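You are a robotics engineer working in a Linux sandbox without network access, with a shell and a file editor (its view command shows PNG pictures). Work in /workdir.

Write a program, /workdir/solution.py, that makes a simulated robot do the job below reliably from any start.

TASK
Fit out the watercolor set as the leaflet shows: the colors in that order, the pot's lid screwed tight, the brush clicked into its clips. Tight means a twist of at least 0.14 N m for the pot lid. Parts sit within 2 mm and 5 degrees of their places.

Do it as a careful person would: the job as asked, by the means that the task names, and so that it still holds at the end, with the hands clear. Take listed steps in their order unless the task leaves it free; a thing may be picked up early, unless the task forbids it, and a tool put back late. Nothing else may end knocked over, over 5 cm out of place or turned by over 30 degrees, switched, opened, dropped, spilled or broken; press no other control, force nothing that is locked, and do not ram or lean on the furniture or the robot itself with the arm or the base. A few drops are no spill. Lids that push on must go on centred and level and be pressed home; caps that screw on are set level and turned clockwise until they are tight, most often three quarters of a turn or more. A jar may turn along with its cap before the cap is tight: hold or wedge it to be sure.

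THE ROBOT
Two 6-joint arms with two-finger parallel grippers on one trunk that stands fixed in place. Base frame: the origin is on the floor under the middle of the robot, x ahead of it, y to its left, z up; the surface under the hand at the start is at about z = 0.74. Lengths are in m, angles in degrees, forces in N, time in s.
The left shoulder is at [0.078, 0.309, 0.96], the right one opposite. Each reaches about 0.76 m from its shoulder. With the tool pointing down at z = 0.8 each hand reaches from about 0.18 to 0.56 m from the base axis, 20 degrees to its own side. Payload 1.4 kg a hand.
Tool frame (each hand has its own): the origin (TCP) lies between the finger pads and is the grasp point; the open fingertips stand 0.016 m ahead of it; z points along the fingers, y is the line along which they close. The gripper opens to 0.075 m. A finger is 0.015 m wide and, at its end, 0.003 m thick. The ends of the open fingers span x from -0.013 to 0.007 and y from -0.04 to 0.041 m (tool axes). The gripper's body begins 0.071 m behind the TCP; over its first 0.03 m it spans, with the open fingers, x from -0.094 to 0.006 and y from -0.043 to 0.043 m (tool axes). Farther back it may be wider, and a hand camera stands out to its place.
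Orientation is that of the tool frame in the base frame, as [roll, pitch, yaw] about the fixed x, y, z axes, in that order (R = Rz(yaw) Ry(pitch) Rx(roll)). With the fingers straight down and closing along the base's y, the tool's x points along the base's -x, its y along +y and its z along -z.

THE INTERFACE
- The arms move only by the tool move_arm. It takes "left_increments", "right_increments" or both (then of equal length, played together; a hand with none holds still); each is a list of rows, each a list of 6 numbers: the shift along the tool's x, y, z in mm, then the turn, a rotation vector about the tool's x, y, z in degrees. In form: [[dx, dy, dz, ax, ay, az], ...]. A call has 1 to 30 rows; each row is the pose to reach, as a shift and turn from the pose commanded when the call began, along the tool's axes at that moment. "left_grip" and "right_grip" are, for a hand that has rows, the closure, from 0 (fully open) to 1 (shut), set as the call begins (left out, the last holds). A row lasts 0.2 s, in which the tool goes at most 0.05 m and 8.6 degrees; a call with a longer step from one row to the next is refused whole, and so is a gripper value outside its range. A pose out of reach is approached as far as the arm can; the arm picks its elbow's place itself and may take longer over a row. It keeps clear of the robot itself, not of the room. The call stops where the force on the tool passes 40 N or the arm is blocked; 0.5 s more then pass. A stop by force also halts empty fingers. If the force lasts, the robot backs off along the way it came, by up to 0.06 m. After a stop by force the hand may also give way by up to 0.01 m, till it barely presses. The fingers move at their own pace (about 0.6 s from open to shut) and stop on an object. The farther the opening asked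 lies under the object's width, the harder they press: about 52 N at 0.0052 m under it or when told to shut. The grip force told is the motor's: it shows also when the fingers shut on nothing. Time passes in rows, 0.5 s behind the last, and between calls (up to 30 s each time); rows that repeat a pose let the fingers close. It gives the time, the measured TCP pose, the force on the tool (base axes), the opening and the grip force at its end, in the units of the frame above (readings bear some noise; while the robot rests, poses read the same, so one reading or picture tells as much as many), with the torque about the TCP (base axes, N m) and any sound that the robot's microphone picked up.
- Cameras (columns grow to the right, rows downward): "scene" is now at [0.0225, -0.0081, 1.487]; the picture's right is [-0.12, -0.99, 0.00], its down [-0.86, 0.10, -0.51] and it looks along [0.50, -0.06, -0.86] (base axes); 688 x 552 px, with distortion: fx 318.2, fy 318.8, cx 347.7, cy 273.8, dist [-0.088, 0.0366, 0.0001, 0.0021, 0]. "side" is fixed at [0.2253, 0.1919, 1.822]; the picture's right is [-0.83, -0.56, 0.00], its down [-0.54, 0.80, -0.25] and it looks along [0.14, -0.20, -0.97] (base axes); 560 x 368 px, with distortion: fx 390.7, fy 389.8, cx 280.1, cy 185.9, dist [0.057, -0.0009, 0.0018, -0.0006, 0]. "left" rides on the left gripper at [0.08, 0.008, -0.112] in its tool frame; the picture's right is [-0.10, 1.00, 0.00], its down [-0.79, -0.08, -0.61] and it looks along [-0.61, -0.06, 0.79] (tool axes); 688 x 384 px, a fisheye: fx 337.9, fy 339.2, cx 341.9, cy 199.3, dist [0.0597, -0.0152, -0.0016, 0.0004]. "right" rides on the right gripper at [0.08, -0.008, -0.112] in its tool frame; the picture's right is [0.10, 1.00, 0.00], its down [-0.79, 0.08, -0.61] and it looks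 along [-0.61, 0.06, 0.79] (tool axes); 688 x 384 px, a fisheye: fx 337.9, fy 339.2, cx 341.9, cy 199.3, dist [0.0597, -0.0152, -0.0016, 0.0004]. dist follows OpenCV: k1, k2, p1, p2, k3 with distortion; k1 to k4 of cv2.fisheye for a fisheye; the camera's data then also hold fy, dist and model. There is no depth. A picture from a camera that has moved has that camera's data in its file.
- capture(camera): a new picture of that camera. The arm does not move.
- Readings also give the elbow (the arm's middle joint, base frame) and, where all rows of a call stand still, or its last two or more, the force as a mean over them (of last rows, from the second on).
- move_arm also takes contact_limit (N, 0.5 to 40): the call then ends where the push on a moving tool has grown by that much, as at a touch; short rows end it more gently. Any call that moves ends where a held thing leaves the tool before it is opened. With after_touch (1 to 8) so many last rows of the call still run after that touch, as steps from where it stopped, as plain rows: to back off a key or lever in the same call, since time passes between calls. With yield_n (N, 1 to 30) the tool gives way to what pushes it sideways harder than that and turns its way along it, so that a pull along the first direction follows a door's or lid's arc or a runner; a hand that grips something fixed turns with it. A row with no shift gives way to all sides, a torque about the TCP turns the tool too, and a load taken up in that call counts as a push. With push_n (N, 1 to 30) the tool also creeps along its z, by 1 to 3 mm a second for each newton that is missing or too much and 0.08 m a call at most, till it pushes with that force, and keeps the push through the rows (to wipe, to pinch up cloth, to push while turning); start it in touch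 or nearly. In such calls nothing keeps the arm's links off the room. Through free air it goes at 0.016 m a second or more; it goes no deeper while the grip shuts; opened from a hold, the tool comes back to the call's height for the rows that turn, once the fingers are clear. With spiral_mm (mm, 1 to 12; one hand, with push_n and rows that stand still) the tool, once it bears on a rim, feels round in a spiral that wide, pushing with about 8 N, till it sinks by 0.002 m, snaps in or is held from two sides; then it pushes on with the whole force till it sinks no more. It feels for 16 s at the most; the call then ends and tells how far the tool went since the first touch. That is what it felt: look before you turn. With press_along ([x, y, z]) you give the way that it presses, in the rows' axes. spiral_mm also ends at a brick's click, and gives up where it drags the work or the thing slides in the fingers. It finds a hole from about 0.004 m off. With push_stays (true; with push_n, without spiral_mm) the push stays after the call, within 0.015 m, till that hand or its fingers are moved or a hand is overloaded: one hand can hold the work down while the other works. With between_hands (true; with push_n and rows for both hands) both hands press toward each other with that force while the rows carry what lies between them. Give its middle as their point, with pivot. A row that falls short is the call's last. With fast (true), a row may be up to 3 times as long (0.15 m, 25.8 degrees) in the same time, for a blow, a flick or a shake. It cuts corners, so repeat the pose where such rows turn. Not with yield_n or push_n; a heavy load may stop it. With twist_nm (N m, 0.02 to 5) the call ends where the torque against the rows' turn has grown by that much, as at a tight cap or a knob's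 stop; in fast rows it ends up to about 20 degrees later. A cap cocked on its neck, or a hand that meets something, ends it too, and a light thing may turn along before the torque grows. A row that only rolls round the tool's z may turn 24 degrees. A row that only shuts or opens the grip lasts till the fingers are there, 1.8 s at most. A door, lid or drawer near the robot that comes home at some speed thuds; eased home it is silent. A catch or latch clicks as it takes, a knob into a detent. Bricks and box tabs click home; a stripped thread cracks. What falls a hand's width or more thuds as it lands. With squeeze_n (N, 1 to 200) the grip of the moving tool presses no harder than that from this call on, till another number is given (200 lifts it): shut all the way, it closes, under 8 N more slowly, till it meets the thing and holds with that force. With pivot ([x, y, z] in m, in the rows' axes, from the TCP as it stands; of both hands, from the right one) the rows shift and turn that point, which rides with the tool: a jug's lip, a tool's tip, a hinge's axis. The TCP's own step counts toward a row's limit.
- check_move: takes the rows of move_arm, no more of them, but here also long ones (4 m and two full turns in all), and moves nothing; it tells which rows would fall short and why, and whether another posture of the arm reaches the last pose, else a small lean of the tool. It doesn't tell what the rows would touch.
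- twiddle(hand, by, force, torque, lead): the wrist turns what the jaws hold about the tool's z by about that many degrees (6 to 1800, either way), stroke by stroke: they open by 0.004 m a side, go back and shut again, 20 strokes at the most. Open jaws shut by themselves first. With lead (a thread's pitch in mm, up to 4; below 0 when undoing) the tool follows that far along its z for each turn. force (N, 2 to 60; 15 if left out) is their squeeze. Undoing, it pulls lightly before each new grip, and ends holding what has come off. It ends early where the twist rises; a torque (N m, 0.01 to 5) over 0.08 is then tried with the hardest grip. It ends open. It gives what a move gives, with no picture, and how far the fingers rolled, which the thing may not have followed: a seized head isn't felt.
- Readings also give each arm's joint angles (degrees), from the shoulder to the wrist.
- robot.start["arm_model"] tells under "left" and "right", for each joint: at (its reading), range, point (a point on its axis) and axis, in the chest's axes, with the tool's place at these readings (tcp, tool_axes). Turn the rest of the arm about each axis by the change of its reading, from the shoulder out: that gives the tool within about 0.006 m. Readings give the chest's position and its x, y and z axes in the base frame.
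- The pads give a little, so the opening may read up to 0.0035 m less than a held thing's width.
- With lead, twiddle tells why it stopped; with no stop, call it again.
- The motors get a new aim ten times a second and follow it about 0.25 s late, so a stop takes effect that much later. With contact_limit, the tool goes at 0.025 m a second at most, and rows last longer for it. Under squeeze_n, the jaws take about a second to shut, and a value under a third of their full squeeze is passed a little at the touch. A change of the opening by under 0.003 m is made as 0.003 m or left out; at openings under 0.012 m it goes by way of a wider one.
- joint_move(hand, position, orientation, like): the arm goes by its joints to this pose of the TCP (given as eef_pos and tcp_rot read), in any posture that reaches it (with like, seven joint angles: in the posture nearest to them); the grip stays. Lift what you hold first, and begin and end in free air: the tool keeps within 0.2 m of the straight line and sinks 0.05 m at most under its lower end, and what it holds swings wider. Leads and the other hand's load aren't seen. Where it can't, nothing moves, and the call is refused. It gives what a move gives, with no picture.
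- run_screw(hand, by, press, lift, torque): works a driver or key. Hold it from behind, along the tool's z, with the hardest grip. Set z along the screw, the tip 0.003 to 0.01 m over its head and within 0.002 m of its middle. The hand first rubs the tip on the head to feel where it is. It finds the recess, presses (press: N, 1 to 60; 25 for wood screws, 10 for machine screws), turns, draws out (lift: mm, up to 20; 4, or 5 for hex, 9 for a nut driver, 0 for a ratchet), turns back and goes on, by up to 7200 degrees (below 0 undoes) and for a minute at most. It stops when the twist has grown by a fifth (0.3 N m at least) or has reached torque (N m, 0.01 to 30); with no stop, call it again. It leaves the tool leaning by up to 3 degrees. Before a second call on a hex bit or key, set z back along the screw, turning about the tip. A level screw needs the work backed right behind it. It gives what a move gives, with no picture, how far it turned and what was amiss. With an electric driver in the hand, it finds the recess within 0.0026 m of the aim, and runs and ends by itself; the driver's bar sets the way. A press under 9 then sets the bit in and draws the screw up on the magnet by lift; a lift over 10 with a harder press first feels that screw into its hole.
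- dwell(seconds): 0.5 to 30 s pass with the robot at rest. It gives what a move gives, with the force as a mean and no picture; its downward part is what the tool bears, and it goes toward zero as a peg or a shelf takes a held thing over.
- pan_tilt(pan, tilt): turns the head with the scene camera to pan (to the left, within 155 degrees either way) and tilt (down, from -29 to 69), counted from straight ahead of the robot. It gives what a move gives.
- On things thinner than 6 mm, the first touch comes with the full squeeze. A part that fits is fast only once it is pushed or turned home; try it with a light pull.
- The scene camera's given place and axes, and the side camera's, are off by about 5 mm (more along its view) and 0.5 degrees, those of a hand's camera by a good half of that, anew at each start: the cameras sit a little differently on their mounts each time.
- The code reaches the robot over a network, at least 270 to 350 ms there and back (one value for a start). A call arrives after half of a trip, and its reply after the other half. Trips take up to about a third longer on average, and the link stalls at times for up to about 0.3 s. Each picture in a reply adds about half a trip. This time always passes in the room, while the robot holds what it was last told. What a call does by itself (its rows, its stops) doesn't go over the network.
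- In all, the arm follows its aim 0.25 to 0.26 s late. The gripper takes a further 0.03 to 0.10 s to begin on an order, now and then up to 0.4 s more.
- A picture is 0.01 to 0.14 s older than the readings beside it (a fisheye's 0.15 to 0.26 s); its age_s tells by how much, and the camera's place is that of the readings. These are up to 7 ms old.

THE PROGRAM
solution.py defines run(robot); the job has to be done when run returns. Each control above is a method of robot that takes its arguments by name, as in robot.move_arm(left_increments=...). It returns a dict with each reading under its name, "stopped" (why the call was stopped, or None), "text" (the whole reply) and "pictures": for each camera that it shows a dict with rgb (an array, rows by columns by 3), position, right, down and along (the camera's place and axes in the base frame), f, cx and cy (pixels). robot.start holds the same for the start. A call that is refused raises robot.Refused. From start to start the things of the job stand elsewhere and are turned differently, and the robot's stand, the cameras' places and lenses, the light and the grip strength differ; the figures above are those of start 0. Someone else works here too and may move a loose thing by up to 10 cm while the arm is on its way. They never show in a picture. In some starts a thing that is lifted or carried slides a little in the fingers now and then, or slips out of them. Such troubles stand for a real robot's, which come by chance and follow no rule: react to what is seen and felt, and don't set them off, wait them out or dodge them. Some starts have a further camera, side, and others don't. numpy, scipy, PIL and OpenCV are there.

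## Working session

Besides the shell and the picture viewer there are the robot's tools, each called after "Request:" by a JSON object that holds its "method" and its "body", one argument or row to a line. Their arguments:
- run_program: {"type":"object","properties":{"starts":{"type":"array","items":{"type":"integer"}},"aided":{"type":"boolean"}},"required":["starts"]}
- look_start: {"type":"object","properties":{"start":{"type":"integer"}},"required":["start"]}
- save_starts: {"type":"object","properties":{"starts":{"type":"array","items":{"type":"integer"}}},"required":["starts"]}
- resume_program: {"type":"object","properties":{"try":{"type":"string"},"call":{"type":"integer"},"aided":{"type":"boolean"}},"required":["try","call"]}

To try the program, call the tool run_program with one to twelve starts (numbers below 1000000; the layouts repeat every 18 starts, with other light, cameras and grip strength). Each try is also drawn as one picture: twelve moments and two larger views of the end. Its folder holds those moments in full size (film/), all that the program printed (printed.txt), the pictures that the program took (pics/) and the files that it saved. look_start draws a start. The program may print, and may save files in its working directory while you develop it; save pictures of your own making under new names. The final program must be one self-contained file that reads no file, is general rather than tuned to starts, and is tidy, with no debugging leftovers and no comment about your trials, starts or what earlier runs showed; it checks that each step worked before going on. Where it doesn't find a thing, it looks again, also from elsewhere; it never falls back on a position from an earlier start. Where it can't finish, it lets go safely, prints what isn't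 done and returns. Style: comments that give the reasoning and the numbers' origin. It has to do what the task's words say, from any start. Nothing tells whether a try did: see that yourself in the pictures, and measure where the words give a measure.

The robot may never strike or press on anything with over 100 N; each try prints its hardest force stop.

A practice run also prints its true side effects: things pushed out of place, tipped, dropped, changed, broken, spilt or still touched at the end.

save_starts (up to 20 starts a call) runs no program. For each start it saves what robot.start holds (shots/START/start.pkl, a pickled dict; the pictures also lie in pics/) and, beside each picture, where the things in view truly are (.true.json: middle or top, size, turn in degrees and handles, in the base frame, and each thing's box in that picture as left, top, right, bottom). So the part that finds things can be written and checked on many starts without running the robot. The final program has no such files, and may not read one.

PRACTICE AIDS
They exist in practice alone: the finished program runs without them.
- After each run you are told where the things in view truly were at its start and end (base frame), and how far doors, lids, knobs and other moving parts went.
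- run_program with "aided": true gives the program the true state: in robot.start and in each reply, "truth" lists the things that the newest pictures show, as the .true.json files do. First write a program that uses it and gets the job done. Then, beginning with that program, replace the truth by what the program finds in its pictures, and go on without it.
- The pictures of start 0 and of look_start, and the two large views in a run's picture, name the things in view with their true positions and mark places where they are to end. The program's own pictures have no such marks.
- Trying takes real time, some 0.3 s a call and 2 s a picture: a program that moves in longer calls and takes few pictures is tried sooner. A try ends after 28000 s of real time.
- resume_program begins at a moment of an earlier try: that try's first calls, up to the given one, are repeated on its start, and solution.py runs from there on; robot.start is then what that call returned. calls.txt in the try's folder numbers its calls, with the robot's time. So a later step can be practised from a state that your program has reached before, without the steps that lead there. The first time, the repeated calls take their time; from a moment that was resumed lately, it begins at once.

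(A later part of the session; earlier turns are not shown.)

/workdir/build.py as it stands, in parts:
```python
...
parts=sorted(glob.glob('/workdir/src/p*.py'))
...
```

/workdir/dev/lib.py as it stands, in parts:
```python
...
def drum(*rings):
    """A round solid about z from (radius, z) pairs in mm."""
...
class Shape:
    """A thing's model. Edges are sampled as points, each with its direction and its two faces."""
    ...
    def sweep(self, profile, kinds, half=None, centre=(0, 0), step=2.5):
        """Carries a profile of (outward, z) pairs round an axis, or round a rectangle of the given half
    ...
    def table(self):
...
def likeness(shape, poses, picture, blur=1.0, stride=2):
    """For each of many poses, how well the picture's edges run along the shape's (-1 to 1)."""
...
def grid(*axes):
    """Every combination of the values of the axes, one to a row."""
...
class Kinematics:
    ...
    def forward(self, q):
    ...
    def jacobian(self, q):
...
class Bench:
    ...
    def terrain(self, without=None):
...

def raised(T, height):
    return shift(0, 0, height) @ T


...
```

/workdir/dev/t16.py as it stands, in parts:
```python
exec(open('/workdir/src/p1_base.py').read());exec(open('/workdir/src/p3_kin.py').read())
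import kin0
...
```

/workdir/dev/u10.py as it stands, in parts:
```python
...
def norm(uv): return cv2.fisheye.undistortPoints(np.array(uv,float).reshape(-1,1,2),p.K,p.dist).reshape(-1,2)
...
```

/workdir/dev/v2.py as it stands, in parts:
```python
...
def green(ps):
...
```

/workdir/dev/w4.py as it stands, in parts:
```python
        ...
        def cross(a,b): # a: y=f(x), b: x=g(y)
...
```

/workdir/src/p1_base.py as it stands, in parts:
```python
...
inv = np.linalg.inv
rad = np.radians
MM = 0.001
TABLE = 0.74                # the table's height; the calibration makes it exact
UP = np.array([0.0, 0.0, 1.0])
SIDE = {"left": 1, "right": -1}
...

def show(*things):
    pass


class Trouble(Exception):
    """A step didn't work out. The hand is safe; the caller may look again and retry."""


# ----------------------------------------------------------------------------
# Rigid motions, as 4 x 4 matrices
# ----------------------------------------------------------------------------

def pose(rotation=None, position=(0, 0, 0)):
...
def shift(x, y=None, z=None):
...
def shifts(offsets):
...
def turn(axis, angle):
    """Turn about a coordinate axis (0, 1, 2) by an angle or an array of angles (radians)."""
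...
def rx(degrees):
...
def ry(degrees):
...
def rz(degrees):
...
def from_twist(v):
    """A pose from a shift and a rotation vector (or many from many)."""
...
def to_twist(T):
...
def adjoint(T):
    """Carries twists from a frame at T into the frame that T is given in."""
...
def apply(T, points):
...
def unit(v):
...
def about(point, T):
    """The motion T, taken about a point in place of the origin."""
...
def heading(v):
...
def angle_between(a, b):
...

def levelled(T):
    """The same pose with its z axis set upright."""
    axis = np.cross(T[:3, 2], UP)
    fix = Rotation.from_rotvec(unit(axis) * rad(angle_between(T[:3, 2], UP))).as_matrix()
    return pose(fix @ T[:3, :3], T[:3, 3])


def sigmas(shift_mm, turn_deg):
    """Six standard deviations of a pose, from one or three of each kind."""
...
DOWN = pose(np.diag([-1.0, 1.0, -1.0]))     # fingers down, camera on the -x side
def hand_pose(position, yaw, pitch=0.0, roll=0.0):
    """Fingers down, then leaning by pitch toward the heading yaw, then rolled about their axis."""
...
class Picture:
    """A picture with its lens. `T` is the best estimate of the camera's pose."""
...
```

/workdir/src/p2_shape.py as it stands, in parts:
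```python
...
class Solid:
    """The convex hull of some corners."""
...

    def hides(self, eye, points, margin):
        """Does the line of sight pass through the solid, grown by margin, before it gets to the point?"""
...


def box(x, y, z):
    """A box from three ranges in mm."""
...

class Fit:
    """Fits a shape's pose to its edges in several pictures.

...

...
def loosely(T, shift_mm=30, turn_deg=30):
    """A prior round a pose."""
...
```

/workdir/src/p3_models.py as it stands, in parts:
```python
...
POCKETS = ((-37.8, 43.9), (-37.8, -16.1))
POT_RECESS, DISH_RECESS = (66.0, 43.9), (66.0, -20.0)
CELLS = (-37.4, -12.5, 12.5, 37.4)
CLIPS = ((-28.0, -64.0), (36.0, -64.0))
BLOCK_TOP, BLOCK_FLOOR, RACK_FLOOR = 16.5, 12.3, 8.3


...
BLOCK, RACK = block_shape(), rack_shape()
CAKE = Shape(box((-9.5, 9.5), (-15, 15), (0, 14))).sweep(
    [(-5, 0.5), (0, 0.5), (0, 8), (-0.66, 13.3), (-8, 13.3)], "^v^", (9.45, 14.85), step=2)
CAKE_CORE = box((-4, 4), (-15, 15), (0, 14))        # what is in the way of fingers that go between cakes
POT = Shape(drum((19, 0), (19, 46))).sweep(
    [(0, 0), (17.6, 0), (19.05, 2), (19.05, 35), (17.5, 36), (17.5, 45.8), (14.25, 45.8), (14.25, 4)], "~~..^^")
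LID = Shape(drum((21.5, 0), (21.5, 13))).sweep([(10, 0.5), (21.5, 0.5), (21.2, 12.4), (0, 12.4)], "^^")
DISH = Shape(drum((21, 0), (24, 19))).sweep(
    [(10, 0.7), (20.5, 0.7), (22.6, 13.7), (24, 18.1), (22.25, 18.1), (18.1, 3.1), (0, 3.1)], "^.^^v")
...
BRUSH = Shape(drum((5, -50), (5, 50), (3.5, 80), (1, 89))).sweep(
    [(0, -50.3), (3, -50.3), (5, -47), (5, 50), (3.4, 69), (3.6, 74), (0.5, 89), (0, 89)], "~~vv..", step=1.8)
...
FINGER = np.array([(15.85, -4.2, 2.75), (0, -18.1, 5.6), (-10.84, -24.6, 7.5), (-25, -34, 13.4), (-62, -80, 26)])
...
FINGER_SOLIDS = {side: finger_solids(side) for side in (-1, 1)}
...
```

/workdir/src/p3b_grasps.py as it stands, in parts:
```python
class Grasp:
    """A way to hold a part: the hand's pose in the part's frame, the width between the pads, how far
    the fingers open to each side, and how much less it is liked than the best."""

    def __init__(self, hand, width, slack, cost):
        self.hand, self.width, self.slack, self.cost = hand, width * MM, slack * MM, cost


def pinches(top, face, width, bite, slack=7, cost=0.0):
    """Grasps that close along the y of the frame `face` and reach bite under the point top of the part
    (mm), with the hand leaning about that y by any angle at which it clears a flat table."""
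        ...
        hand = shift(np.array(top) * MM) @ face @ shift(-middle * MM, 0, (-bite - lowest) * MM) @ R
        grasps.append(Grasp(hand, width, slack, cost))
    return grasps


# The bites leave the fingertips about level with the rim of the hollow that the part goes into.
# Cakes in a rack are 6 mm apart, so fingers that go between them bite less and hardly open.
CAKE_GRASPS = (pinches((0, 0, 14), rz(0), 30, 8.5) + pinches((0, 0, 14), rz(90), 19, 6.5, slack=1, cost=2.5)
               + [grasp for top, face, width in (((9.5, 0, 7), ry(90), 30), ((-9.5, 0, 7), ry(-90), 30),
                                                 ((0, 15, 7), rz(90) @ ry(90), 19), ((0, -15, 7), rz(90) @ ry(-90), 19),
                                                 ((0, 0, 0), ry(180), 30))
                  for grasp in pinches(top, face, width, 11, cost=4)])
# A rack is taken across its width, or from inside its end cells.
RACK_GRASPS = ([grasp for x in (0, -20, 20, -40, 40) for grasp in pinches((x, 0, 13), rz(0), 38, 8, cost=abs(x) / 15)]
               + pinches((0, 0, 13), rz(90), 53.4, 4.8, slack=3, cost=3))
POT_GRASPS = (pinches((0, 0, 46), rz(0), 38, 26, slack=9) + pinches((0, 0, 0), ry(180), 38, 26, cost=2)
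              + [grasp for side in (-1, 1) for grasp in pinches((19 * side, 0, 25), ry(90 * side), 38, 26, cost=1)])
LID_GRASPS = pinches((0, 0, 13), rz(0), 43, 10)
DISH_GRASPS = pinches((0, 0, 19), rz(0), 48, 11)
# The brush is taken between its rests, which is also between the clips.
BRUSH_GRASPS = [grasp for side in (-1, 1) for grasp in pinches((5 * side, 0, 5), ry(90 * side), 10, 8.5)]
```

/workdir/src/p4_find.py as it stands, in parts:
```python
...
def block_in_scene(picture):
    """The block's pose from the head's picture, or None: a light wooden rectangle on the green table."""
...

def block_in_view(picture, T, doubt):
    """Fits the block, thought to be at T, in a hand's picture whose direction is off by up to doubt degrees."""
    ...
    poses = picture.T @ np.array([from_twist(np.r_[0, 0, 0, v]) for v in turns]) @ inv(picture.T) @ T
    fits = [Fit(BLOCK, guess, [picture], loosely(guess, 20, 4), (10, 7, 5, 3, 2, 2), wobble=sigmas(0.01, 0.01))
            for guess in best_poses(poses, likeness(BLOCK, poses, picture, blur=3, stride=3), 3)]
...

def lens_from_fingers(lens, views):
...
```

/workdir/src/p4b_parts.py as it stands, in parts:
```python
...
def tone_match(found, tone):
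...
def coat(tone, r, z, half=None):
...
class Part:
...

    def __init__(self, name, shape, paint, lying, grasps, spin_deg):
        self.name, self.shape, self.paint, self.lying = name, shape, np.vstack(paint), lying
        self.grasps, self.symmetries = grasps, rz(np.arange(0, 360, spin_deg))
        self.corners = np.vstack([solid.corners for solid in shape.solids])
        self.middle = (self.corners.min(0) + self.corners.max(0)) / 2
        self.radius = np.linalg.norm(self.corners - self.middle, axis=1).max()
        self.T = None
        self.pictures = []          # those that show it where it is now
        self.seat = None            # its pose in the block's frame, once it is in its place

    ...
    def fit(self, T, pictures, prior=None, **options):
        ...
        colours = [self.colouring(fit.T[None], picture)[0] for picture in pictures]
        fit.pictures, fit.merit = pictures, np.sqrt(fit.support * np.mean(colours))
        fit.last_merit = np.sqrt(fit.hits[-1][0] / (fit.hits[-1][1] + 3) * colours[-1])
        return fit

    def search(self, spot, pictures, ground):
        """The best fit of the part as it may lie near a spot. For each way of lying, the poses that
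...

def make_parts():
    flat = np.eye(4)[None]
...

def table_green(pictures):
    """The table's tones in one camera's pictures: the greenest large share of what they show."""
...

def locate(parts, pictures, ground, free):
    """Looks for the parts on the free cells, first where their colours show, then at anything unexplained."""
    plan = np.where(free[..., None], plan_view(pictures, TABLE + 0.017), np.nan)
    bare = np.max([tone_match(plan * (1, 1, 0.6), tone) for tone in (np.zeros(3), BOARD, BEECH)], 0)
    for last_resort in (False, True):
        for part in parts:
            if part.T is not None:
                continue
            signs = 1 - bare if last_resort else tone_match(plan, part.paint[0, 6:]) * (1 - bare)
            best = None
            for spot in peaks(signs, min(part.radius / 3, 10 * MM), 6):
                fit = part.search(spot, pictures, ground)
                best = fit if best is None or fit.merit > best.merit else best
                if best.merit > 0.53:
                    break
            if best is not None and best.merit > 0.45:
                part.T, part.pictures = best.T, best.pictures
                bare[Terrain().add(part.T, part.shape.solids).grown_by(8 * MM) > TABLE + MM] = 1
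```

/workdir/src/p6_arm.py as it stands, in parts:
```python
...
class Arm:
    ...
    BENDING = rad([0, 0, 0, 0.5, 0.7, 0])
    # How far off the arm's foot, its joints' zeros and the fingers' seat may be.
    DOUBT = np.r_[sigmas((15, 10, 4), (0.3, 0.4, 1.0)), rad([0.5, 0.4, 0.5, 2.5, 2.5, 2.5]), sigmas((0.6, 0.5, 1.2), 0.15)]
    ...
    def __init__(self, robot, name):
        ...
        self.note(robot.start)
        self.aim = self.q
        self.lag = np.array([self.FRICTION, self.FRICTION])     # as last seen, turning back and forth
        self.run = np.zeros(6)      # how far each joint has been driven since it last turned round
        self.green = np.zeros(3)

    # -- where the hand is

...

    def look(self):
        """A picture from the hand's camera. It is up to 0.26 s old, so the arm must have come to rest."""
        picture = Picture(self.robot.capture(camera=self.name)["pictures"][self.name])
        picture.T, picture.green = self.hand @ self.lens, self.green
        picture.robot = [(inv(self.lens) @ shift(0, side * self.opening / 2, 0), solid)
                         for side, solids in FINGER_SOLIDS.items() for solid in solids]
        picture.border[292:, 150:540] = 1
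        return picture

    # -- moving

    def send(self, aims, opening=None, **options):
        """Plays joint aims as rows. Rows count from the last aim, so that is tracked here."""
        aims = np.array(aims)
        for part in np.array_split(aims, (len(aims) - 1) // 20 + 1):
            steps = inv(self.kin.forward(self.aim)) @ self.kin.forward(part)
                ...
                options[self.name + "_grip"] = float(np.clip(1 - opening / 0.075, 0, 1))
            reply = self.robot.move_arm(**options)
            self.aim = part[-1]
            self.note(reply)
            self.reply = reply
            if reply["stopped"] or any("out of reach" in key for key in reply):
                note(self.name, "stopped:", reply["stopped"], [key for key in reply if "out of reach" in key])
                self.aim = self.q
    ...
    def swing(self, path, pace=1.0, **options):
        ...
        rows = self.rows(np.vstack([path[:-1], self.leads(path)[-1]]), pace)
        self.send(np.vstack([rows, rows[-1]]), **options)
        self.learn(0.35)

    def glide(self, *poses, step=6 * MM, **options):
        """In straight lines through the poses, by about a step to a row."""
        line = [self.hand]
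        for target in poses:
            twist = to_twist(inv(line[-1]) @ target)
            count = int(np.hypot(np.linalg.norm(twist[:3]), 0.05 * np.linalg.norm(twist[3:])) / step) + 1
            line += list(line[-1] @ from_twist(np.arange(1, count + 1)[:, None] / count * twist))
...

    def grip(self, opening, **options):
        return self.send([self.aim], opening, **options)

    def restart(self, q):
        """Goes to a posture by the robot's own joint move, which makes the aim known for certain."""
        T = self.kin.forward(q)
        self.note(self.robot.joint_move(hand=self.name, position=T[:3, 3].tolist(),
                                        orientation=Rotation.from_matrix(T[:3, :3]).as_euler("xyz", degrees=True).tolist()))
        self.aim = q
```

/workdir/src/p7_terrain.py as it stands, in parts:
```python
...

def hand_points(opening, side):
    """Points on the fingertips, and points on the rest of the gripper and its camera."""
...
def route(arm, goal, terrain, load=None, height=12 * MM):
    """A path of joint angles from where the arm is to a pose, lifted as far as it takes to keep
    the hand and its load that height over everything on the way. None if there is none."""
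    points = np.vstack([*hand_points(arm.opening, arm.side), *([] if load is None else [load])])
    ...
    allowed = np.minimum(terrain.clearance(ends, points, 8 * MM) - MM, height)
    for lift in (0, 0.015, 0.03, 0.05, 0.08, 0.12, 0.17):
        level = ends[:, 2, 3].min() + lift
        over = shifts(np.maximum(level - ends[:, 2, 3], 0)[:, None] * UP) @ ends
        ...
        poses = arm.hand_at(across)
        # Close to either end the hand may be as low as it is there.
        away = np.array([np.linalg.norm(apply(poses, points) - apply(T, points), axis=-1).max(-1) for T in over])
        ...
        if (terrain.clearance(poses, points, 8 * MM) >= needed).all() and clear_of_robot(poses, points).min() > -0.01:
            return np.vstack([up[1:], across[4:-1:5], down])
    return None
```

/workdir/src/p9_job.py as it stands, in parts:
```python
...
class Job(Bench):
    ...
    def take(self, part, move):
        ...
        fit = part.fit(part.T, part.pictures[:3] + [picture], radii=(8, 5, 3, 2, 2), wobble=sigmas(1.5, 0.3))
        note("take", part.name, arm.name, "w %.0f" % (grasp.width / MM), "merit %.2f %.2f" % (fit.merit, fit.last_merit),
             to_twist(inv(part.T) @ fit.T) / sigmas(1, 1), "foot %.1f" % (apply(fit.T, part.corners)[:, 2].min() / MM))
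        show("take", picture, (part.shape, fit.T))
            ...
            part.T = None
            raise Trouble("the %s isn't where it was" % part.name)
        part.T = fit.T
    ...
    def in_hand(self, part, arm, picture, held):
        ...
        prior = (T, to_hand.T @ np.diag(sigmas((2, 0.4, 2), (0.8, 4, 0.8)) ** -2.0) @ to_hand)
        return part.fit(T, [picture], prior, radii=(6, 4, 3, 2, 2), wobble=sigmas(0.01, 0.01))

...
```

```bash
cd /workdir; cp -r src tmp/src_ctx4
python - <<'E'
import re
def sub(f,a,b,n=1):
    s=open(f).read(); assert s.count(a)>=1,(f,a); open(f,'w').write(s.replace(a,b) if n==0 else s.replace(a,b,n))

# ---- arm
f='src/p6_arm.py'
sub(f,'''    # How far off the arm's foot,''','''    # The joints' stiffness in N m a radian: the force readings over how far the joints trail.
    STIFFNESS = np.array([80, 80, 80, 20, 10, 10])
    # How far off the arm's foot,''')
sub(f,'''        self.green = np.zeros(3)

''','''        self.green = np.zeros(3)    # the table's tones in its camera
        self.view = None            # a picture with open fingers, which tells what the camera can see
        self.astray = False         # after a stop the robot picks an aim of its own

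''')
sub(f,'''            reply = self.robot.move_arm(**options)
            self.aim = part[-1]
''','''            try:
                reply = self.robot.move_arm(**options)
            except self.robot.Refused as refusal:
                raise Trouble(str(refusal)) from None
            self.aim = part[-1]
''')
sub(f,'''                self.aim = self.q
                raise''','''                self.aim, self.astray = self.q, True
                raise''')
sub(f,'''        self.send(np.vstack([rows, rows[-1]]), **options)
        self.learn(0.35)
''','''        self.send(np.vstack([rows, rows[-1]]), **options)
        self.learn(0.35)

    def press(self, poses, force):
        """Through the poses, bearing down with a force: the aim lies beyond by what the joints give."""
        path = self.joints_for(np.array(poses))
        aims = [q + self.kin.jacobian(q).T @ np.r_[-force * UP, 0, 0, 0] / self.STIFFNESS for q in path]
        return self.send(self.rows(aims, 0.5))
''')
sub(f,'''    def grip(self, opening, **options):
        return self.send([self.aim], opening, **options)
''','''    def grip(self, opening, **options):
        """Moves the fingers. Their jolt would set off a joint that still strains toward its aim, so
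        first the aim is taken back to the middle of the band in which friction holds the joints."""
        self.send([self.q + (self.lag[1] - self.lag[0]) / 2])
        self.send([self.aim], opening, **options)
''')
s=open(f).read()
i=s.index('    def restart(self, q):')
s=s[:i]+'''    def restart(self, q):
        """Goes to a posture by the robot's own joint move, which makes the aim known for certain."""
        T = self.kin.forward(q)
        angles = Rotation.from_matrix(T[:3, :3]).as_euler("xyz", degrees=True)
        try:
            self.note(self.robot.joint_move(hand=self.name, position=T[:3, 3].tolist(), orientation=angles.tolist()))
        except self.robot.Refused as refusal:
            raise Trouble(str(refusal)) from None
        self.aim, self.astray = q, False
'''
open(f,'w').write(s)

# ---- grasps
f='src/p3b_grasps.py'
sub(f,'''    """A way to hold a part: the hand's pose in the part's frame, the width between the pads, how far
    the fingers open to each side, and how much less it is liked than the best."""

    def __init__(self, hand, width, slack, cost):
        self.hand, self.width, self.slack, self.cost = hand, width * MM, slack * MM, cost
''','''    """A way to hold a part: the hand's pose in the part's frame, the width between the pads, how far
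    down the part they reach, how far the fingers open to each side (all mm), and how much less it
    is liked than the best."""

    def __init__(self, hand, width, bite, slack, cost):
        self.hand, self.width, self.bite, self.cost = hand, width * MM, bite * MM, cost
        self.wide = (width + 2 * max(slack, 3)) * MM        # the opening to take the part
        self.loose = (width + 2 * min(slack, 4)) * MM       # and to let go of it
''')
sub(f,'Grasp(hand, width, slack, cost))','Grasp(hand, width, bite, slack, cost))')
sub(f,'# The bites leave the fingertips about level with the rim','# The bites leave the fingertips about 2 mm over the rim')
sub(f,'rz(0), 30, 8.5)','rz(0), 30, 7.5)')
sub(f,'rz(0), 38, 8, cost','rz(0), 38, 6.5, cost')
sub(f,'''DISH_GRASPS =''','''JAR_GRASPS = (pinches((0, 0, LID_DOWN + 13), rz(0), 43, 13) + pinches((0, 0, 0), ry(180), 38, 26, cost=2)
              + [grasp for side in (-1, 1) for grasp in pinches((19 * side, 0, 20), ry(90 * side), 38, 26, cost=1)])
DISH_GRASPS =''')

# ---- models
f='src/p3_models.py'
sub(f,'''BLOCK_TOP, BLOCK_FLOOR, RACK_FLOOR = 16.5, 12.3, 8.3
''','''BRUSH_PLACE = (10.0, -64.0, 27.0)   # the middle of its handle; the leaflet shows the bristles toward -x
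BLOCK_TOP, BLOCK_FLOOR, RACK_FLOOR = 16.5, 12.3, 8.3
LID_SET, LID_DOWN, PITCH = 40.5, 35.5, 3.0      # the lid's edge over the pot's foot, and the thread's pitch
''')
sub(f,'''DISH = Shape(''','''# The jar is the pot with its lid screwed down.
JAR = Shape(drum((19, 0), (19, LID_DOWN)), drum((21.5, LID_DOWN), (21.5, LID_DOWN + 13)))
JAR.sweep([(0, 0), (17.6, 0), (19.05, 2), (19.05, LID_DOWN - 3)], "~~")
JAR.sweep(np.array([(10, 0.5), (21.5, 0.5), (21.2, 12.4), (0, 12.4)]) + (0, LID_DOWN), "^^")
JAR.screens = [drum((17, 2), (17, LID_DOWN)), drum((19.5, LID_DOWN + 2), (19.5, LID_DOWN + 11))]
DISH = Shape(''')

# ---- parts
f='src/p4b_parts.py'
s=open(f).read()
i=s.index('    def search(self, spot, pictures, ground):'); j=s.index('def make_parts():')
s=s[:i]+'''    def score(self, poses, pictures):
        return sum(self.colouring(poses, picture) + 2 * likeness(self.shape, poses, picture, 1.5, 3) for picture in pictures)

    def refine(self, poses, pictures, **options):
        """The best fit near any of the poses. Those that score best are shaken up, less each round,
        and the best of all is fitted."""
        size = np.r_[np.maximum(np.ptp(self.corners, axis=0) / 6, 3 * MM), rad([4, 4, 4])]
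        chance = np.random.default_rng(0)
        for scale in (1, 0.7, 0.45, 0.25):
            tries = np.resize(poses, (max(400, 3 * len(poses)), 4, 4))
            shakes = from_twist(chance.normal(size=(len(tries), 6)) * size * scale)
            poses = np.concatenate([poses, tries @ about(self.middle, shakes)])
            poses = poses[np.argsort(-self.score(poses, pictures[:3]))[:25]]
        return self.fit(poses[0], pictures, radii=(5, 4, 3, 2, 2), **options)

    def search(self, spot, pictures, ground, **options):
        """The best fit of the part in any way that it may lie near a spot."""
        levels = np.unique(ground.under(spot + grid(*[(-self.radius, 0, self.radius)] * 2, [0]), 0).round(3))
        levels = levels[levels < TABLE + 0.04] if levels[0] < TABLE + 0.04 else np.array([TABLE])
        best = None
        for poses, odds in self.lying:
            if best is not None and best.merit > 0.8 * odds:
                break
            poses = poses @ shift(-self.middle)
            poses = shifts(spot * (1, 1, 0) - apply(poses, self.corners)[..., 2].min(1)[:, None] * UP) @ poses
            fit = self.refine((shifts(levels[:, None] * UP)[:, None] @ poses).reshape(-1, 4, 4), pictures, **options)
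            fit.merit *= odds
            best = fit if best is None or fit.merit > best.merit else best
        return best

    def spun_like(self, T, other):
        """Of the poses that look like T, the one that is spun most like the other."""
        R = inv(T) @ other
        spin = np.degrees(np.arctan2(R[1, 0] - R[0, 1], R[0, 0] + R[1, 1]))
        return T @ rz(spin if self.round else 180 * round(spin / 180))

    def squared(self, T):
        """A fitted pose without its noise: a round part on its side is spun till its y is level, and a
        tilt that moves no corner by more than 1.5 mm is taken out."""
        if self.round and abs(T[2, 2]) < 0.7:
            T = T @ rz(np.degrees(np.arctan2(T[2, 1], T[2, 0])))
        k = np.abs(T[2, :3]).argmax()
        upright = T[:3, k] * np.sign(T[2, k])
        flat = about(apply(T, self.middle), from_twist(np.r_[0, 0, 0, np.cross(upright, UP)])) @ T
        return flat if np.abs(apply(flat, self.corners) - apply(T, self.corners))[:, 2].max() < 1.5 * MM else T

    def lies(self, T, ground):
        """Notes where the part is. A fit may be a few millimetres low, but the part isn't in the table."""
        T = self.squared(T)
        corners = apply(T, self.corners)
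        floor = min(ground.under(corners, 0).min(), TABLE + BLOCK_FLOOR * MM)
        self.T, self.seat = raised(T, max(floor - corners[:, 2].min(), 0)), None
        self.trail = [self.centre]


'''+s[j:]
s=s.replace('''        self.T = None
        self.pictures = []          # those that show it where it is now
''','''        self.round = spin_deg < 180
        self.T = None
        self.trail = []             # where it was last seen, and the way it has been carried since
''')
s=s.replace("        fit.pictures, fit.merit = pictures, np.sqrt(fit.support * np.mean(colours))\n","        fit.merit = np.sqrt(fit.support * np.mean(colours))\n")
i=s.index('def make_parts():'); j=s.index('def table_green')
s=s[:i]+'''FLAT = np.eye(4)[None]
POT_LYING = [(FLAT, 1), (spun(rx(90), 10), 1), (leaning(15), 1), (rx([180]), 0.8)]


def make_rack():
    return Part("rack", RACK, [coat(GREY, r, 12, (52, 18)) for r in (-2, -12)],
                [(spun(FLAT, 10, 180), 1), (spun(leaning(13), 10, 180), 1)], RACK_GRASPS, 180)


def make_cake(colour, tone):
    half = (9.2, 14.6)
    paint = [coat(tone, -3, 13.3, half), coat(tone, -7, 13.3, half), coat(tone, 0, 10.8, half),
             coat(GREY, 0, 4, half), coat(GREY, -4, 0, half)]
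    lying = [(spun(FLAT, 12, 180), 1), (spun(leaning(17), 15, 180), 1), (spun(leaning(33), 15, 180), 1),
             (spun(ry(90), 12), 1), (spun(rx(90), 12), 0.9), (spun(rx(180), 12, 180), 0.85)]
    return Part(colour + " cake", CAKE, paint, lying, CAKE_GRASPS, 180)


def make_pot():
    paint = [coat(PALE_BLUE, r, z) for r, z in ((19, 6), (19, 18), (19, 30), (-15, 45), (-8, 45), (-12, 0))]
    return Part("pot", POT, paint, POT_LYING, POT_GRASPS, 10)


def make_lid():
    paint = [coat(BLACK, r, z) for r, z in ((21.5, 6), (-18, 12), (-8, 12), (-18, 0))]
    return Part("lid", LID, paint, [(FLAT, 1), (leaning(15), 1)], LID_GRASPS, 10)


def make_jar():
    paint = [coat(BLACK, r, LID_DOWN + z) for r, z in ((21.5, 6), (-18, 12), (-8, 12))]
    paint += [coat(PALE_BLUE, r, z) for r, z in ((19, 8), (19, 18), (-12, 0))]
    return Part("closed pot", JAR, paint, POT_LYING, JAR_GRASPS, 10)


def make_dish():
    paint = [coat(GREY, r, z) for r, z in ((22, 9), (-20, 16), (-8, 10))]
    return Part("dish", DISH, paint, [(FLAT, 1), (leaning(15), 1)], DISH_GRASPS, 10)


def make_brush():
    paint = [coat(TEAL, 4, z) for z in range(-45, 46, 10)] + [coat(GREY, 3, z) for z in (55, 63)]
    return Part("brush", BRUSH, paint, [(spun(rx(90), 5), 1)], BRUSH_GRASPS, 10)


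'''+s[j:]
i=s.index('def locate(')
s=s[:i]+'''def locate(parts, pictures, ground, free):
    """Looks on the free cells for those of the parts whose place isn't known: first where their colours
    show, then at anything unexplained, and last on top of the other parts."""
    plan = np.where(free[..., None], plan_view(pictures, TABLE + 0.017), np.nan)
    odd = 1 - np.max([tone_match(plan * (1, 1, 0.6), tone) for tone in (np.zeros(3), BOARD, BEECH)], 0)
    for by_colour, on_others in ((True, False), (False, False), (True, True)):
        for part in parts:
            if part.T is not None:
                continue
            known = [other for other in parts if other.T is not None]
            taken = Terrain()
            for other in [] if on_others else known:
                taken.add(other.T, other.shape.solids)
            signs = odd * (taken.grown_by(8 * MM) < TABLE + MM) * (tone_match(plan, part.paint[0, 6:]) if by_colour else 1)
            best = None
            for spot in peaks(signs, min(part.radius / 3, 10 * MM), 6):
                worth = np.array([picture.worth(spot[None] + 0.015 * UP)[0] for picture in pictures])
                views = [pictures[i] for i in np.argsort(-worth)[:5] if worth[i] >= 0.25 * worth.max()]
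                fit = part.search(spot, views, ground, wobble=sigmas(1.5, 0.3))
                if any(np.linalg.norm(apply(fit.T, part.middle) - other.centre) < 0.012 for other in known):
                    continue
                best = fit if best is None or fit.merit > best.merit else best
                if best.merit > 0.53:
                    break
            note("locate", part.name, best and best.merit, best and best.T[:3, 3] / MM)
            if best is not None and best.merit > 0.45:
                part.lies(best.T, ground)
'''
open(f,'w').write(s)

f='src/p1_base.py'
sub(f,'''def levelled(T):
    """The same pose with its z axis set upright."""
    axis = np.cross(T[:3, 2], UP)
    fix = Rotation.from_rotvec(unit(axis) * rad(angle_between(T[:3, 2], UP))).as_matrix()
    return pose(fix @ T[:3, :3], T[:3, 3])
''','''def raised(T, height):
    return shift(0, 0, height) @ T
''')

# ---- route: long ways go high
f='src/p7_terrain.py'
sub(f,'''    for lift in (0, 0.015, 0.03, 0.05, 0.08, 0.12, 0.17):
''','''    # Things may have been moved since they were seen, so a long way leads over the tallest of them.
    floor = TABLE + TALLEST * (np.linalg.norm((ends[1] - ends[0])[:2, 3]) > 0.11)
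    for lift in (0, 0.015, 0.03, 0.045, 0.06, 0.08, 0.1, 0.13, 0.17):
''')
sub(f,'''        # Close to either end''','''        if apply(poses, points)[..., 2].min() < floor:
            continue
        # Close to either end''')
sub(f,'''def hand_points(opening, side):''','''TALLEST = 0.06      # the pot on a board, and 6 mm to spare


def hand_points(opening, side):''')
E
cat > src/p7b_plan.py <<'E'
# ----------------------------------------------------------------------------
# Choosing the arm, the grasp and the way
# ----------------------------------------------------------------------------

def approach(hand):
    """The way in which a hand comes to a part: from above, square to the line on which it closes."""
    return unit(UP - hand[..., :3, 1] * hand[..., 2, 1, None])


def effort(arm, hands, opening, terrain, give=0.0):
    """How awkward each of many poses of the hand is, with these fingers; infinite if it can't be had.
    The fingertips may dip into the terrain by `give`."""
    cost = np.full(len(hands), np.inf)
    able = np.flatnonzero((hands[:, 2, 2] < -0.45) & (np.abs(hands[:, 2, 1]) < 0.65))
    room = np.min([arm.kin.room(arm.joints_for(shifts(approach(hands[able]) * height) @ hands[able]))
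                   for height in (0, 0.04)], 0)
    able, room = able[room > 2], room[room > 2]
    hands = hands[able]
    tips, body = hand_points(opening, arm.side)
    lifted = raised(hands, give)
    free = (terrain.clearance(lifted, tips, 2 * MM) > 0.5 * MM) & (terrain.clearance(hands, body, 4 * MM) > 3 * MM)
    free &= clear_of_robot(hands, body) > 0.01
    cramped = (terrain.clearance(lifted, tips, 6 * MM) < 0.5 * MM) + 2.0 * (terrain.clearance(hands, body, 14 * MM) < 10 * MM)
    # The camera sees the fingertips' surroundings best from steeply above.
    grazing = angle_between(hands[:, :3, :3] @ (arm.lens[:3, 3] - (0, 0, 0.012)), UP)
    awkward = ((np.maximum(grazing - 30, 0) / 30) ** 2 + (angle_between(hands[:, :3, 2], -UP) / 45) ** 2
               + (hands[:, 2, 1] / 0.3) ** 2 + (np.maximum(15 - room, 0) / 8) ** 2 + cramped)
    cost[able[free]] = awkward[free]
    return cost


def efforts(arms, part, grasps, poses, terrain, placing):
    """The effort for each arm, grasp, pose of the part and symmetry."""
    looks = (poses[:, None] @ part.symmetries).reshape(-1, 4, 4)
    costs = [[effort(arm, looks @ grasp.hand, grasp.loose if placing else grasp.wide, terrain, 2 * MM * placing)
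              for grasp in grasps] for arm in arms]
    return np.reshape(costs, (len(arms), len(grasps), len(poses), -1))


class Transfer:
    """An arm takes a part, which lies at `start` as the grasp sees it, and sets it down at `end`.
    `last` tells whether that is the goal; `held` is the part's pose in the hand's frame."""

    def __init__(self, part, arm, grasp, start, end, last, cost):
        self.part, self.arm, self.grasp, self.start, self.end = part, arm, grasp, start, end
        self.last, self.cost = last, cost
        self.held = inv(grasp.hand)


def first_transfer(arms, part, grasps, stops, goal, terrain):
    """The first transfer on the cheapest way from where the part lies to the goal, with up to three of
    the stops on the way for a new grasp. None if there is no way. Fitting a part in wants an easy
    posture most, taking it less, and setting it down on the table least."""
    starts, ends = np.concatenate([part.T[None], stops]), np.concatenate([stops, goal[None]])
    taking = 0.6 * efforts(arms, part, grasps, starts, terrain, False)
    placing = efforts(arms, part, grasps, ends, terrain, True) + np.reshape([grasp.cost for grasp in grasps], (-1, 1, 1))
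    placing[:, :, :-1] *= 0.3
    to_go = np.r_[np.full(len(stops), np.inf), 0]
    for _ in range(3):
        onward = (placing.min(-1) + to_go).min(-1)
        to_go[:-1] = 2.5 + (taking[:, :, 1:].min(-1) + onward[..., None]).min((0, 1))
    total = taking[:, :, :1].min(-1) + placing.min(-1) + to_go
    a, g, k = np.unravel_index(total.argmin(), total.shape)
    if np.isinf(total.min()):
        return None
    return Transfer(part, arms[a], grasps[g], part.T @ part.symmetries[taking[a, g, 0].argmin()],
                    ends[k] @ part.symmetries[placing[a, g, k].argmin()], k == len(stops), total.min())


def footprint(part):
    """Points that fill the part's bounding box, about 8 mm apart."""
    low, high = part.corners.min(0), part.corners.max(0)
    return grid(*[np.linspace(a, b, int((b - a) / (8 * MM)) + 2) for a, b in zip(low, high)])


def free_places(part, ways, terrain, top, count):
    """Up to count poses in which the part lies in one of the ways on a flat, free spot of the table or
    of a board, 15 mm from anything else and from any edge. Those near the table's middle go first."""
    ways = ways @ shift(-part.middle)
    ways = shifts(-apply(ways, part.corners)[..., 2].min(1)[:, None] * UP) @ ways
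    spots = grid(np.arange(0.24, 0.62, 0.025), np.arange(-0.35, 0.36, 0.025), [0])
    poses = (shifts(spots)[:, None] @ ways).reshape(-1, 4, 4)
    points = apply(poses, footprint(part))
    high = terrain.under(points, 15 * MM).max(1)
    low = -Terrain(-terrain.heights * top).under(points, 15 * MM).max(1)
    poses = (shifts(high[:, None] * UP) @ poses)[(high - low < MM) & (high < TABLE + 0.01)]
    far = np.linalg.norm(poses[:, :2, 3] - (0.38, 0), axis=1) + np.random.default_rng(0).uniform(0, 0.3, len(poses))
    return poses[np.argsort(far)[:count]]


def pulling(arm, part, terrain, top):
    """How to draw a part that lies too far off toward an arm with the shut fingertips on its top: how
    near that brings it, the hand's pose and the pull. None if the arm can't."""
    corners = apply(part.T, part.corners)
    # A long part is drawn by its nearer end, so that it swings round to point at the arm.
    spots = apply(part.T, part.middle + np.outer((-1, 1), np.maximum(np.ptp(part.corners, axis=0) / 2 - 0.028, 0)))
    spot = np.r_[min(spots, key=lambda p: np.linalg.norm(p - arm.kin.foot))[:2], corners[:, 2].max()]
    yaw, pitch, roll = grid(heading(spot - arm.kin.foot) + np.arange(-30, 31, 10), np.arange(20, 69, 3), np.arange(-105, 106, 15)).T
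    hands = hand_pose((0, 0, 0), yaw, pitch, roll)
    tips, body = hand_points(0, arm.side)
    placed = apply(hands, tips)
    hands[:, :3, 3] = spot - placed[np.arange(len(hands)), placed[..., 2].argmin(1)]
    hands = hands[(arm.kin.room(arm.joints_for(hands)) > 0) & (terrain.clearance(hands, body, 4 * MM) > 4 * MM)]
    edge = Terrain(np.where(top, terrain.heights, 1))
    best = None
    for way, length in grid(np.arange(0, 360, 15), (0.03, 0.05, 0.07, 0.1, 0.13)) if len(hands) else []:
        pull = rz(way)[:3, 0] * length
        left = max(np.linalg.norm((spot + pull - arm.kin.foot)[:2]), 0.57) + 0.1 * length
        steps = shifts(np.linspace(0.2, 1, 5)[:, None] * pull)
        if best is not None and left >= best[0]:
            continue
        if edge.under(apply(steps @ part.T, footprint(part)), 4 * MM).max() > corners[:, 2].min() + 4 * MM:
            continue
        room = np.minimum(arm.kin.room(arm.joints_for(hands)), arm.kin.room(arm.joints_for(steps[-1] @ hands)))
        clear = np.min([terrain.clearance(step @ hands, body, 4 * MM) for step in np.r_[FLAT, steps]], 0)
        ease = np.minimum(room, (clear - 4 * MM) / MM)
        if ease.max() > 0:
            best = left, hands[ease.argmax()], pull
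    return best
E
```

```text
(no output)
```

```bash
cd /workdir; python - <<'E'
def sub(f,a,b,n=1):
    s=open(f).read(); assert s.count(a)>=1,(f,a); open(f,'w').write(s.replace(a,b) if n==0 else s.replace(a,b,n))
f='src/p2_shape.py'
sub(f,'''    def hides(self, eye, points, margin):''','''    def holds(self, point):
        return (self.planes[:, :3] @ point + self.planes[:, 3] < 0).all()

    def hides(self, eye, points, margin):''')
f='src/p4b_parts.py'
sub(f,'''                if any(np.linalg.norm(apply(fit.T, part.middle) - other.centre) < 0.012 for other in known):
''','''                if any(other.shape.solids[0].holds(apply(inv(other.T) @ fit.T, part.middle)) for other in known):
''')
f='src/p3_models.py'
sub(f,'box((-4, 4), (-15, 15), (0, 14))','box((-6, 6), (-15, 15), (0, 14))')
f='src/p4_find.py'
sub(f,'def block_in_view(picture, T, doubt):','def block_in_view(picture, T, doubt, screens=()):')
sub(f,'(10, 7, 5, 3, 2, 2), wobble=sigmas(0.01, 0.01))','(10, 7, 5, 3, 2, 2), screens, STEADY)')
sub(f,'wobble=sigmas(0.01, 0.01)','wobble=STEADY')
f='src/p2_shape.py'
sub(f,'''class Fit:''','''STEADY = sigmas(0.01, 0.01)


class Fit:''')
f='src/p6_arm.py'
s=open(f).read()
i=s.index('    def look(self):'); j=s.index('    # -- moving')
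s=s[:i]+'''    def look(self):
        """A picture from the hand's camera. It is up to 0.26 s old, so the arm must have come to rest."""
        self.picture = Picture(self.robot.capture(camera=self.name)["pictures"][self.name])
        self.picture.T, self.picture.green = self.hand @ self.lens, self.green
        self.picture.border[292:, 150:540] = 1
        return self.view(self.opening)

    def view(self, opening):
        """The last picture, with the fingers reckoned at an opening."""
        picture = copy(self.picture)
        picture.robot = [(inv(self.lens) @ shift(0, side * opening / 2, 0), solid)
                         for side, solids in FINGER_SOLIDS.items() for solid in solids]
        return picture

'''+s[j:]
s=s.replace("        self.view = None            # a picture with open fingers, which tells what the camera can see\n","        self.picture = None\n")
open(f,'w').write(s)
E
cat > src/p3b_grasps.py <<'E'
class Grasp:
    """A way to hold a part: the hand's pose in the part's frame, the width between the pads, how far
    down the part they reach, how far the fingers open to each side to take it and to let go (all mm),
    and how much less it is liked than the best."""

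    def __init__(self, hand, width, bite, slack, cost):
        self.hand, self.width, self.bite, self.cost = hand, width * MM, bite * MM, cost
        self.wide, self.loose = (width + 2 * np.array(slack)) * MM


def pinches(top, face, width, bite, slack=(7, 4), cost=0.0):
    """Grasps that close along the y of the frame `face` and reach bite under the point top of the part
    (mm), with the hand leaning about that y by any angle at which it clears a flat table."""
    x, z = grid(np.arange(-30, 7.1, 0.5), np.arange(-16, 15.9, 0.45)).T
    pad = np.c_[x, 0 * x, z][x >= np.interp(-z, -FINGER[:, 0], FINGER[:, 1])]
    grasps = []
    for lean in (-42, -30, -20, -10, 0, 8, 16, 24, 30, 36, 41, 45, 49, 52):
        R = ry(-lean) @ DOWN
        points = apply(R, pad)
        lowest = points[:, 2].min()
        middle = points[points[:, 2] < lowest + min(bite, 10), 0].mean()
        hand = shift(np.array(top) * MM) @ face @ shift(-middle * MM, 0, (-bite - lowest) * MM) @ R
        grasps.append(Grasp(hand, width, bite, slack, cost))
    return grasps


def by_flank_or_foot(height):
    """Grasps for a pot that has fallen over."""
    flanks = [pinches((19 * side, 0, height), ry(90 * side), 38, 26, cost=1) for side in (-1, 1)]
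    return flanks[0] + flanks[1] + pinches((0, 0, 0), ry(180), 38, 26, cost=2)


# The bites leave the fingertips about 2 mm over the rim of the hollow that the part goes into.
# Cakes in a rack are 6 mm apart, so fingers that go between them bite less and hardly open.
CAKE_GRASPS = (pinches((0, 0, 14), rz(0), 30, 7.5) + pinches((0, 0, 14), rz(90), 19, 6.5, (7, 1), 2.5)
               + pinches((0, 0, 14), rz(90), 19, 6.5, (2, 1), 4)
               + [grasp for top, face, width in (((9.5, 0, 7), ry(90), 30), ((-9.5, 0, 7), ry(-90), 30),
                                                 ((0, 15, 7), rz(90) @ ry(90), 19), ((0, -15, 7), rz(90) @ ry(-90), 19),
                                                 ((0, 0, 0), ry(180), 30))
                  for grasp in pinches(top, face, width, 11, cost=4)])
# A rack is taken across its width, or from inside its end cells.
RACK_GRASPS = ([grasp for x in (0, -20, 20, -40, 40) for grasp in pinches((x, 0, 13), rz(0), 38, 6.5, cost=abs(x) / 15)]
               + pinches((0, 0, 13), rz(90), 53.4, 4.8, (6, 3), 3))
POT_GRASPS = pinches((0, 0, 46), rz(0), 38, 26, (9, 4)) + by_flank_or_foot(25)
LID_GRASPS = pinches((0, 0, 13), rz(0), 43, 10)
TURNING_GRASPS = pinches((0, 0, 13), rz(0), 43, 12, (9, 9))
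JAR_TOP_GRASPS = pinches((0, 0, LID_DOWN + 13), rz(0), 43, 13)
JAR_GRASPS = JAR_TOP_GRASPS + by_flank_or_foot(18)
DISH_GRASPS = pinches((0, 0, 19), rz(0), 48, 11)
# The brush is taken between its rests, which is also between the clips.
BRUSH_GRASPS = [grasp for side in (-1, 1) for grasp in pinches((5 * side, 0, 5), ry(90 * side), 10, 8.5)]
E
cat > src/p8_bench.py <<'E'
# ----------------------------------------------------------------------------
# The bench: what is known about the scene, and looking at it
# ----------------------------------------------------------------------------

class Bench:
    def __init__(self, robot):
        self.robot = robot
        self.arms = [Arm(robot, name) for name in SIDE]
        self.busy = None            # the arm that is out over the table
        self.block = None
        self.block_lost = False
        self.fixed = Terrain()
        self.top = None             # the cells of the table's top
        self.parts = []
        self.chance = np.random.default_rng(0)      # so that a second look differs from the first

    def terrain(self, without=None):
        terrain = Terrain(self.fixed.heights).add(self.block, BLOCK.solids)
        for part in self.parts:
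            if part is not without and part.T is not None:
                terrain.add(part.T, [CAKE_CORE] if part.seat is not None and part.shape is CAKE else part.shape.solids)
        return terrain

    def unexplored(self):
        """The terrain where the loose things may be anywhere."""
        return Terrain(np.maximum(self.fixed.heights, TABLE + TALLEST))

    def screens(self, without=None):
        """The solids of the parts, which hide edges from the camera."""
        return [(part.T, solid) for part in self.parts if part.T is not None and part is not without
                and np.linalg.norm(part.centre - self.block[:3, 3]) < 0.15 for solid in part.shape.solids]

    # -- getting about

    @staticmethod
    def rest_pose(arm):
        return hand_pose((0.22, 0.5 * arm.side, 0.97), 50 * arm.side)

    def travel(self, arm, goal, terrain, load=None, **options):
        """Brings an arm to a pose, once the other is out of its way."""
        if self.busy is not arm:
            self.park()
        self.busy = arm
        arm.swing(route(arm, goal, terrain, load), **options)

    def park(self):
        arm = self.busy
        if arm is not None:
            self.travel(arm, self.rest_pose(arm), self.unexplored() if self.top is None else self.terrain())
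            arm.restart(arm.q)
            self.busy = None

    @staticmethod
    def airy(arm, poses, terrain, opening=0.075, margin=15 * MM):
        """Those of the poses that the arm can take with room to spare, and their joint angles."""
        poses = poses[arm.kin.room(arm.joints_for(poses)) > margin / (3 * MM)]
        points = np.vstack(hand_points(opening, arm.side))
        poses = poses[(terrain.clearance(poses, points, 1.6 * margin) > margin) & (clear_of_robot(poses, points) > 0.02)]
        return poses, arm.joints_for(poses)

    # -- looking

    def viewpoints(self, arm, target, terrain):
        """Poses from which the target shows clear of the fingers, and their joint angles."""
        yaw, pitch, distance = grid(np.arange(-180, 180, 15), (-15, 0, 10, 20, 30, 40), (0.21, 0.25, 0.29, 0.33)).T
        poses = hand_pose((0, 0, 0), yaw, pitch)
        cameras = poses @ arm.lens
        sight = cameras[:, :3, :3] @ unit(np.array([0, -0.25, 1]))
        poses[:, :3, 3] = target - distance[:, None] * sight - cameras[:, :3, 3]
        return self.airy(arm, poses, terrain)

    def beside(self, arm, hand, part, opening, terrain):
        """A pose near the hand's and turned like it, from which the part shows at about 28 degrees to
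        how it does from there. The two views tell its depth, and the arm's errors are alike in both."""
        steps = np.arange(-0.1, 0.101, 0.02)
        poses, _ = self.airy(arm, shifts(grid(steps, steps, (0.005, 0.025, 0.05))) @ hand, terrain, opening, 9 * MM)
        if not len(poses):
            return raised(hand, 0.01)
        view, corners = arm.view(opening), apply(part.T, part.corners)
        worth = np.array([view.worth(corners, T @ arm.lens).mean() for T in poses])
        parallax = angle_between((poses @ arm.lens)[:, :3, 3] - part.centre, (hand @ arm.lens)[:3, 3] - part.centre)
        return poses[np.argmax(worth * np.minimum(parallax, 28) - 30 * np.linalg.norm((poses - hand)[:, :3, 3], axis=1))]

    def survey(self, arm, spots, count, earlier=()):
        """Pictures that together best show what the earlier ones leave unseen of the spots."""
        terrain, view = self.unexplored(), arm.view(0.075)
        x, y, z, yaw, pitch = grid(np.arange(0.22, 0.7, 0.045), np.arange(-0.15, 0.5, 0.05) * arm.side, (0.86, 0.92),
                                   np.arange(-150, 151, 30), (-20, 0, 20, 35)).T
        poses = shifts(np.c_[x, y, z]) @ hand_pose((0, 0, 0), yaw, pitch)
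        poses, q = self.airy(arm, poses[self.chance.random(len(poses)) < 0.5], terrain)
        worth = np.array([view.worth(spots, T @ arm.lens) for T in poses])
        seen, chosen, pictures = sum(picture.worth(spots) for picture in earlier), [], []
        for _ in range(count):
            chosen.append(np.exp(-seen - worth).sum(1).argmin())
            seen = seen + worth[chosen[-1]]
            worth[np.linalg.norm(poses[:, :3, 3] - poses[chosen[-1], :3, 3], axis=1) < 0.05] = 0
        while chosen:
            nearest = min(chosen, key=lambda i: np.abs(q[i] - arm.q).max())
            chosen.remove(nearest)
            self.travel(arm, poses[nearest], terrain, opening=0.075)
            pictures.append(arm.look())
            show("survey", pictures[-1])
        return pictures

    def table_spots(self):
        spots = grid(np.arange(0.17, 0.76, 0.03), np.arange(-0.51, 0.52, 0.03), [TABLE])
        off = self.fixed if self.top is None else Terrain(np.where(self.top, TABLE, 1))
        return spots[off.under(spots, 0) < TABLE + 0.01]

    def survey_side(self, arm, earlier):
        spots = self.table_spots()
        return self.survey(arm, spots[spots[:, 1] * arm.side > -0.04], 7, earlier)

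    def sight(self, picture, screens):
        """The block's pose as a hand's picture shows it."""
        fit = Fit(BLOCK, self.block, [picture], loosely(self.block, 4, 0.6), (10, 7, 5, 3, 2, 2), screens, STEADY)
        if fit.support < 0.55:
            fit = max(fit, block_in_view(picture, self.block, 5, screens), key=lambda f: f.support)
        off = to_twist(inv(self.block) @ fit.T) / sigmas(1, 1)
        note("sight %.2f/%d" % (fit.support, fit.seen), off)
        if fit.support < 0.4:
            show("noblock", picture, (BLOCK, fit.T, screens))
            self.block_lost = True
            raise Trouble("the block doesn't show where it was")
        if np.abs(off[[0, 1, 5]] / (4, 4, 1.2)).max() > 1:
            self.block_is_at(fit.T)
        return fit.T

    def block_is_at(self, T):
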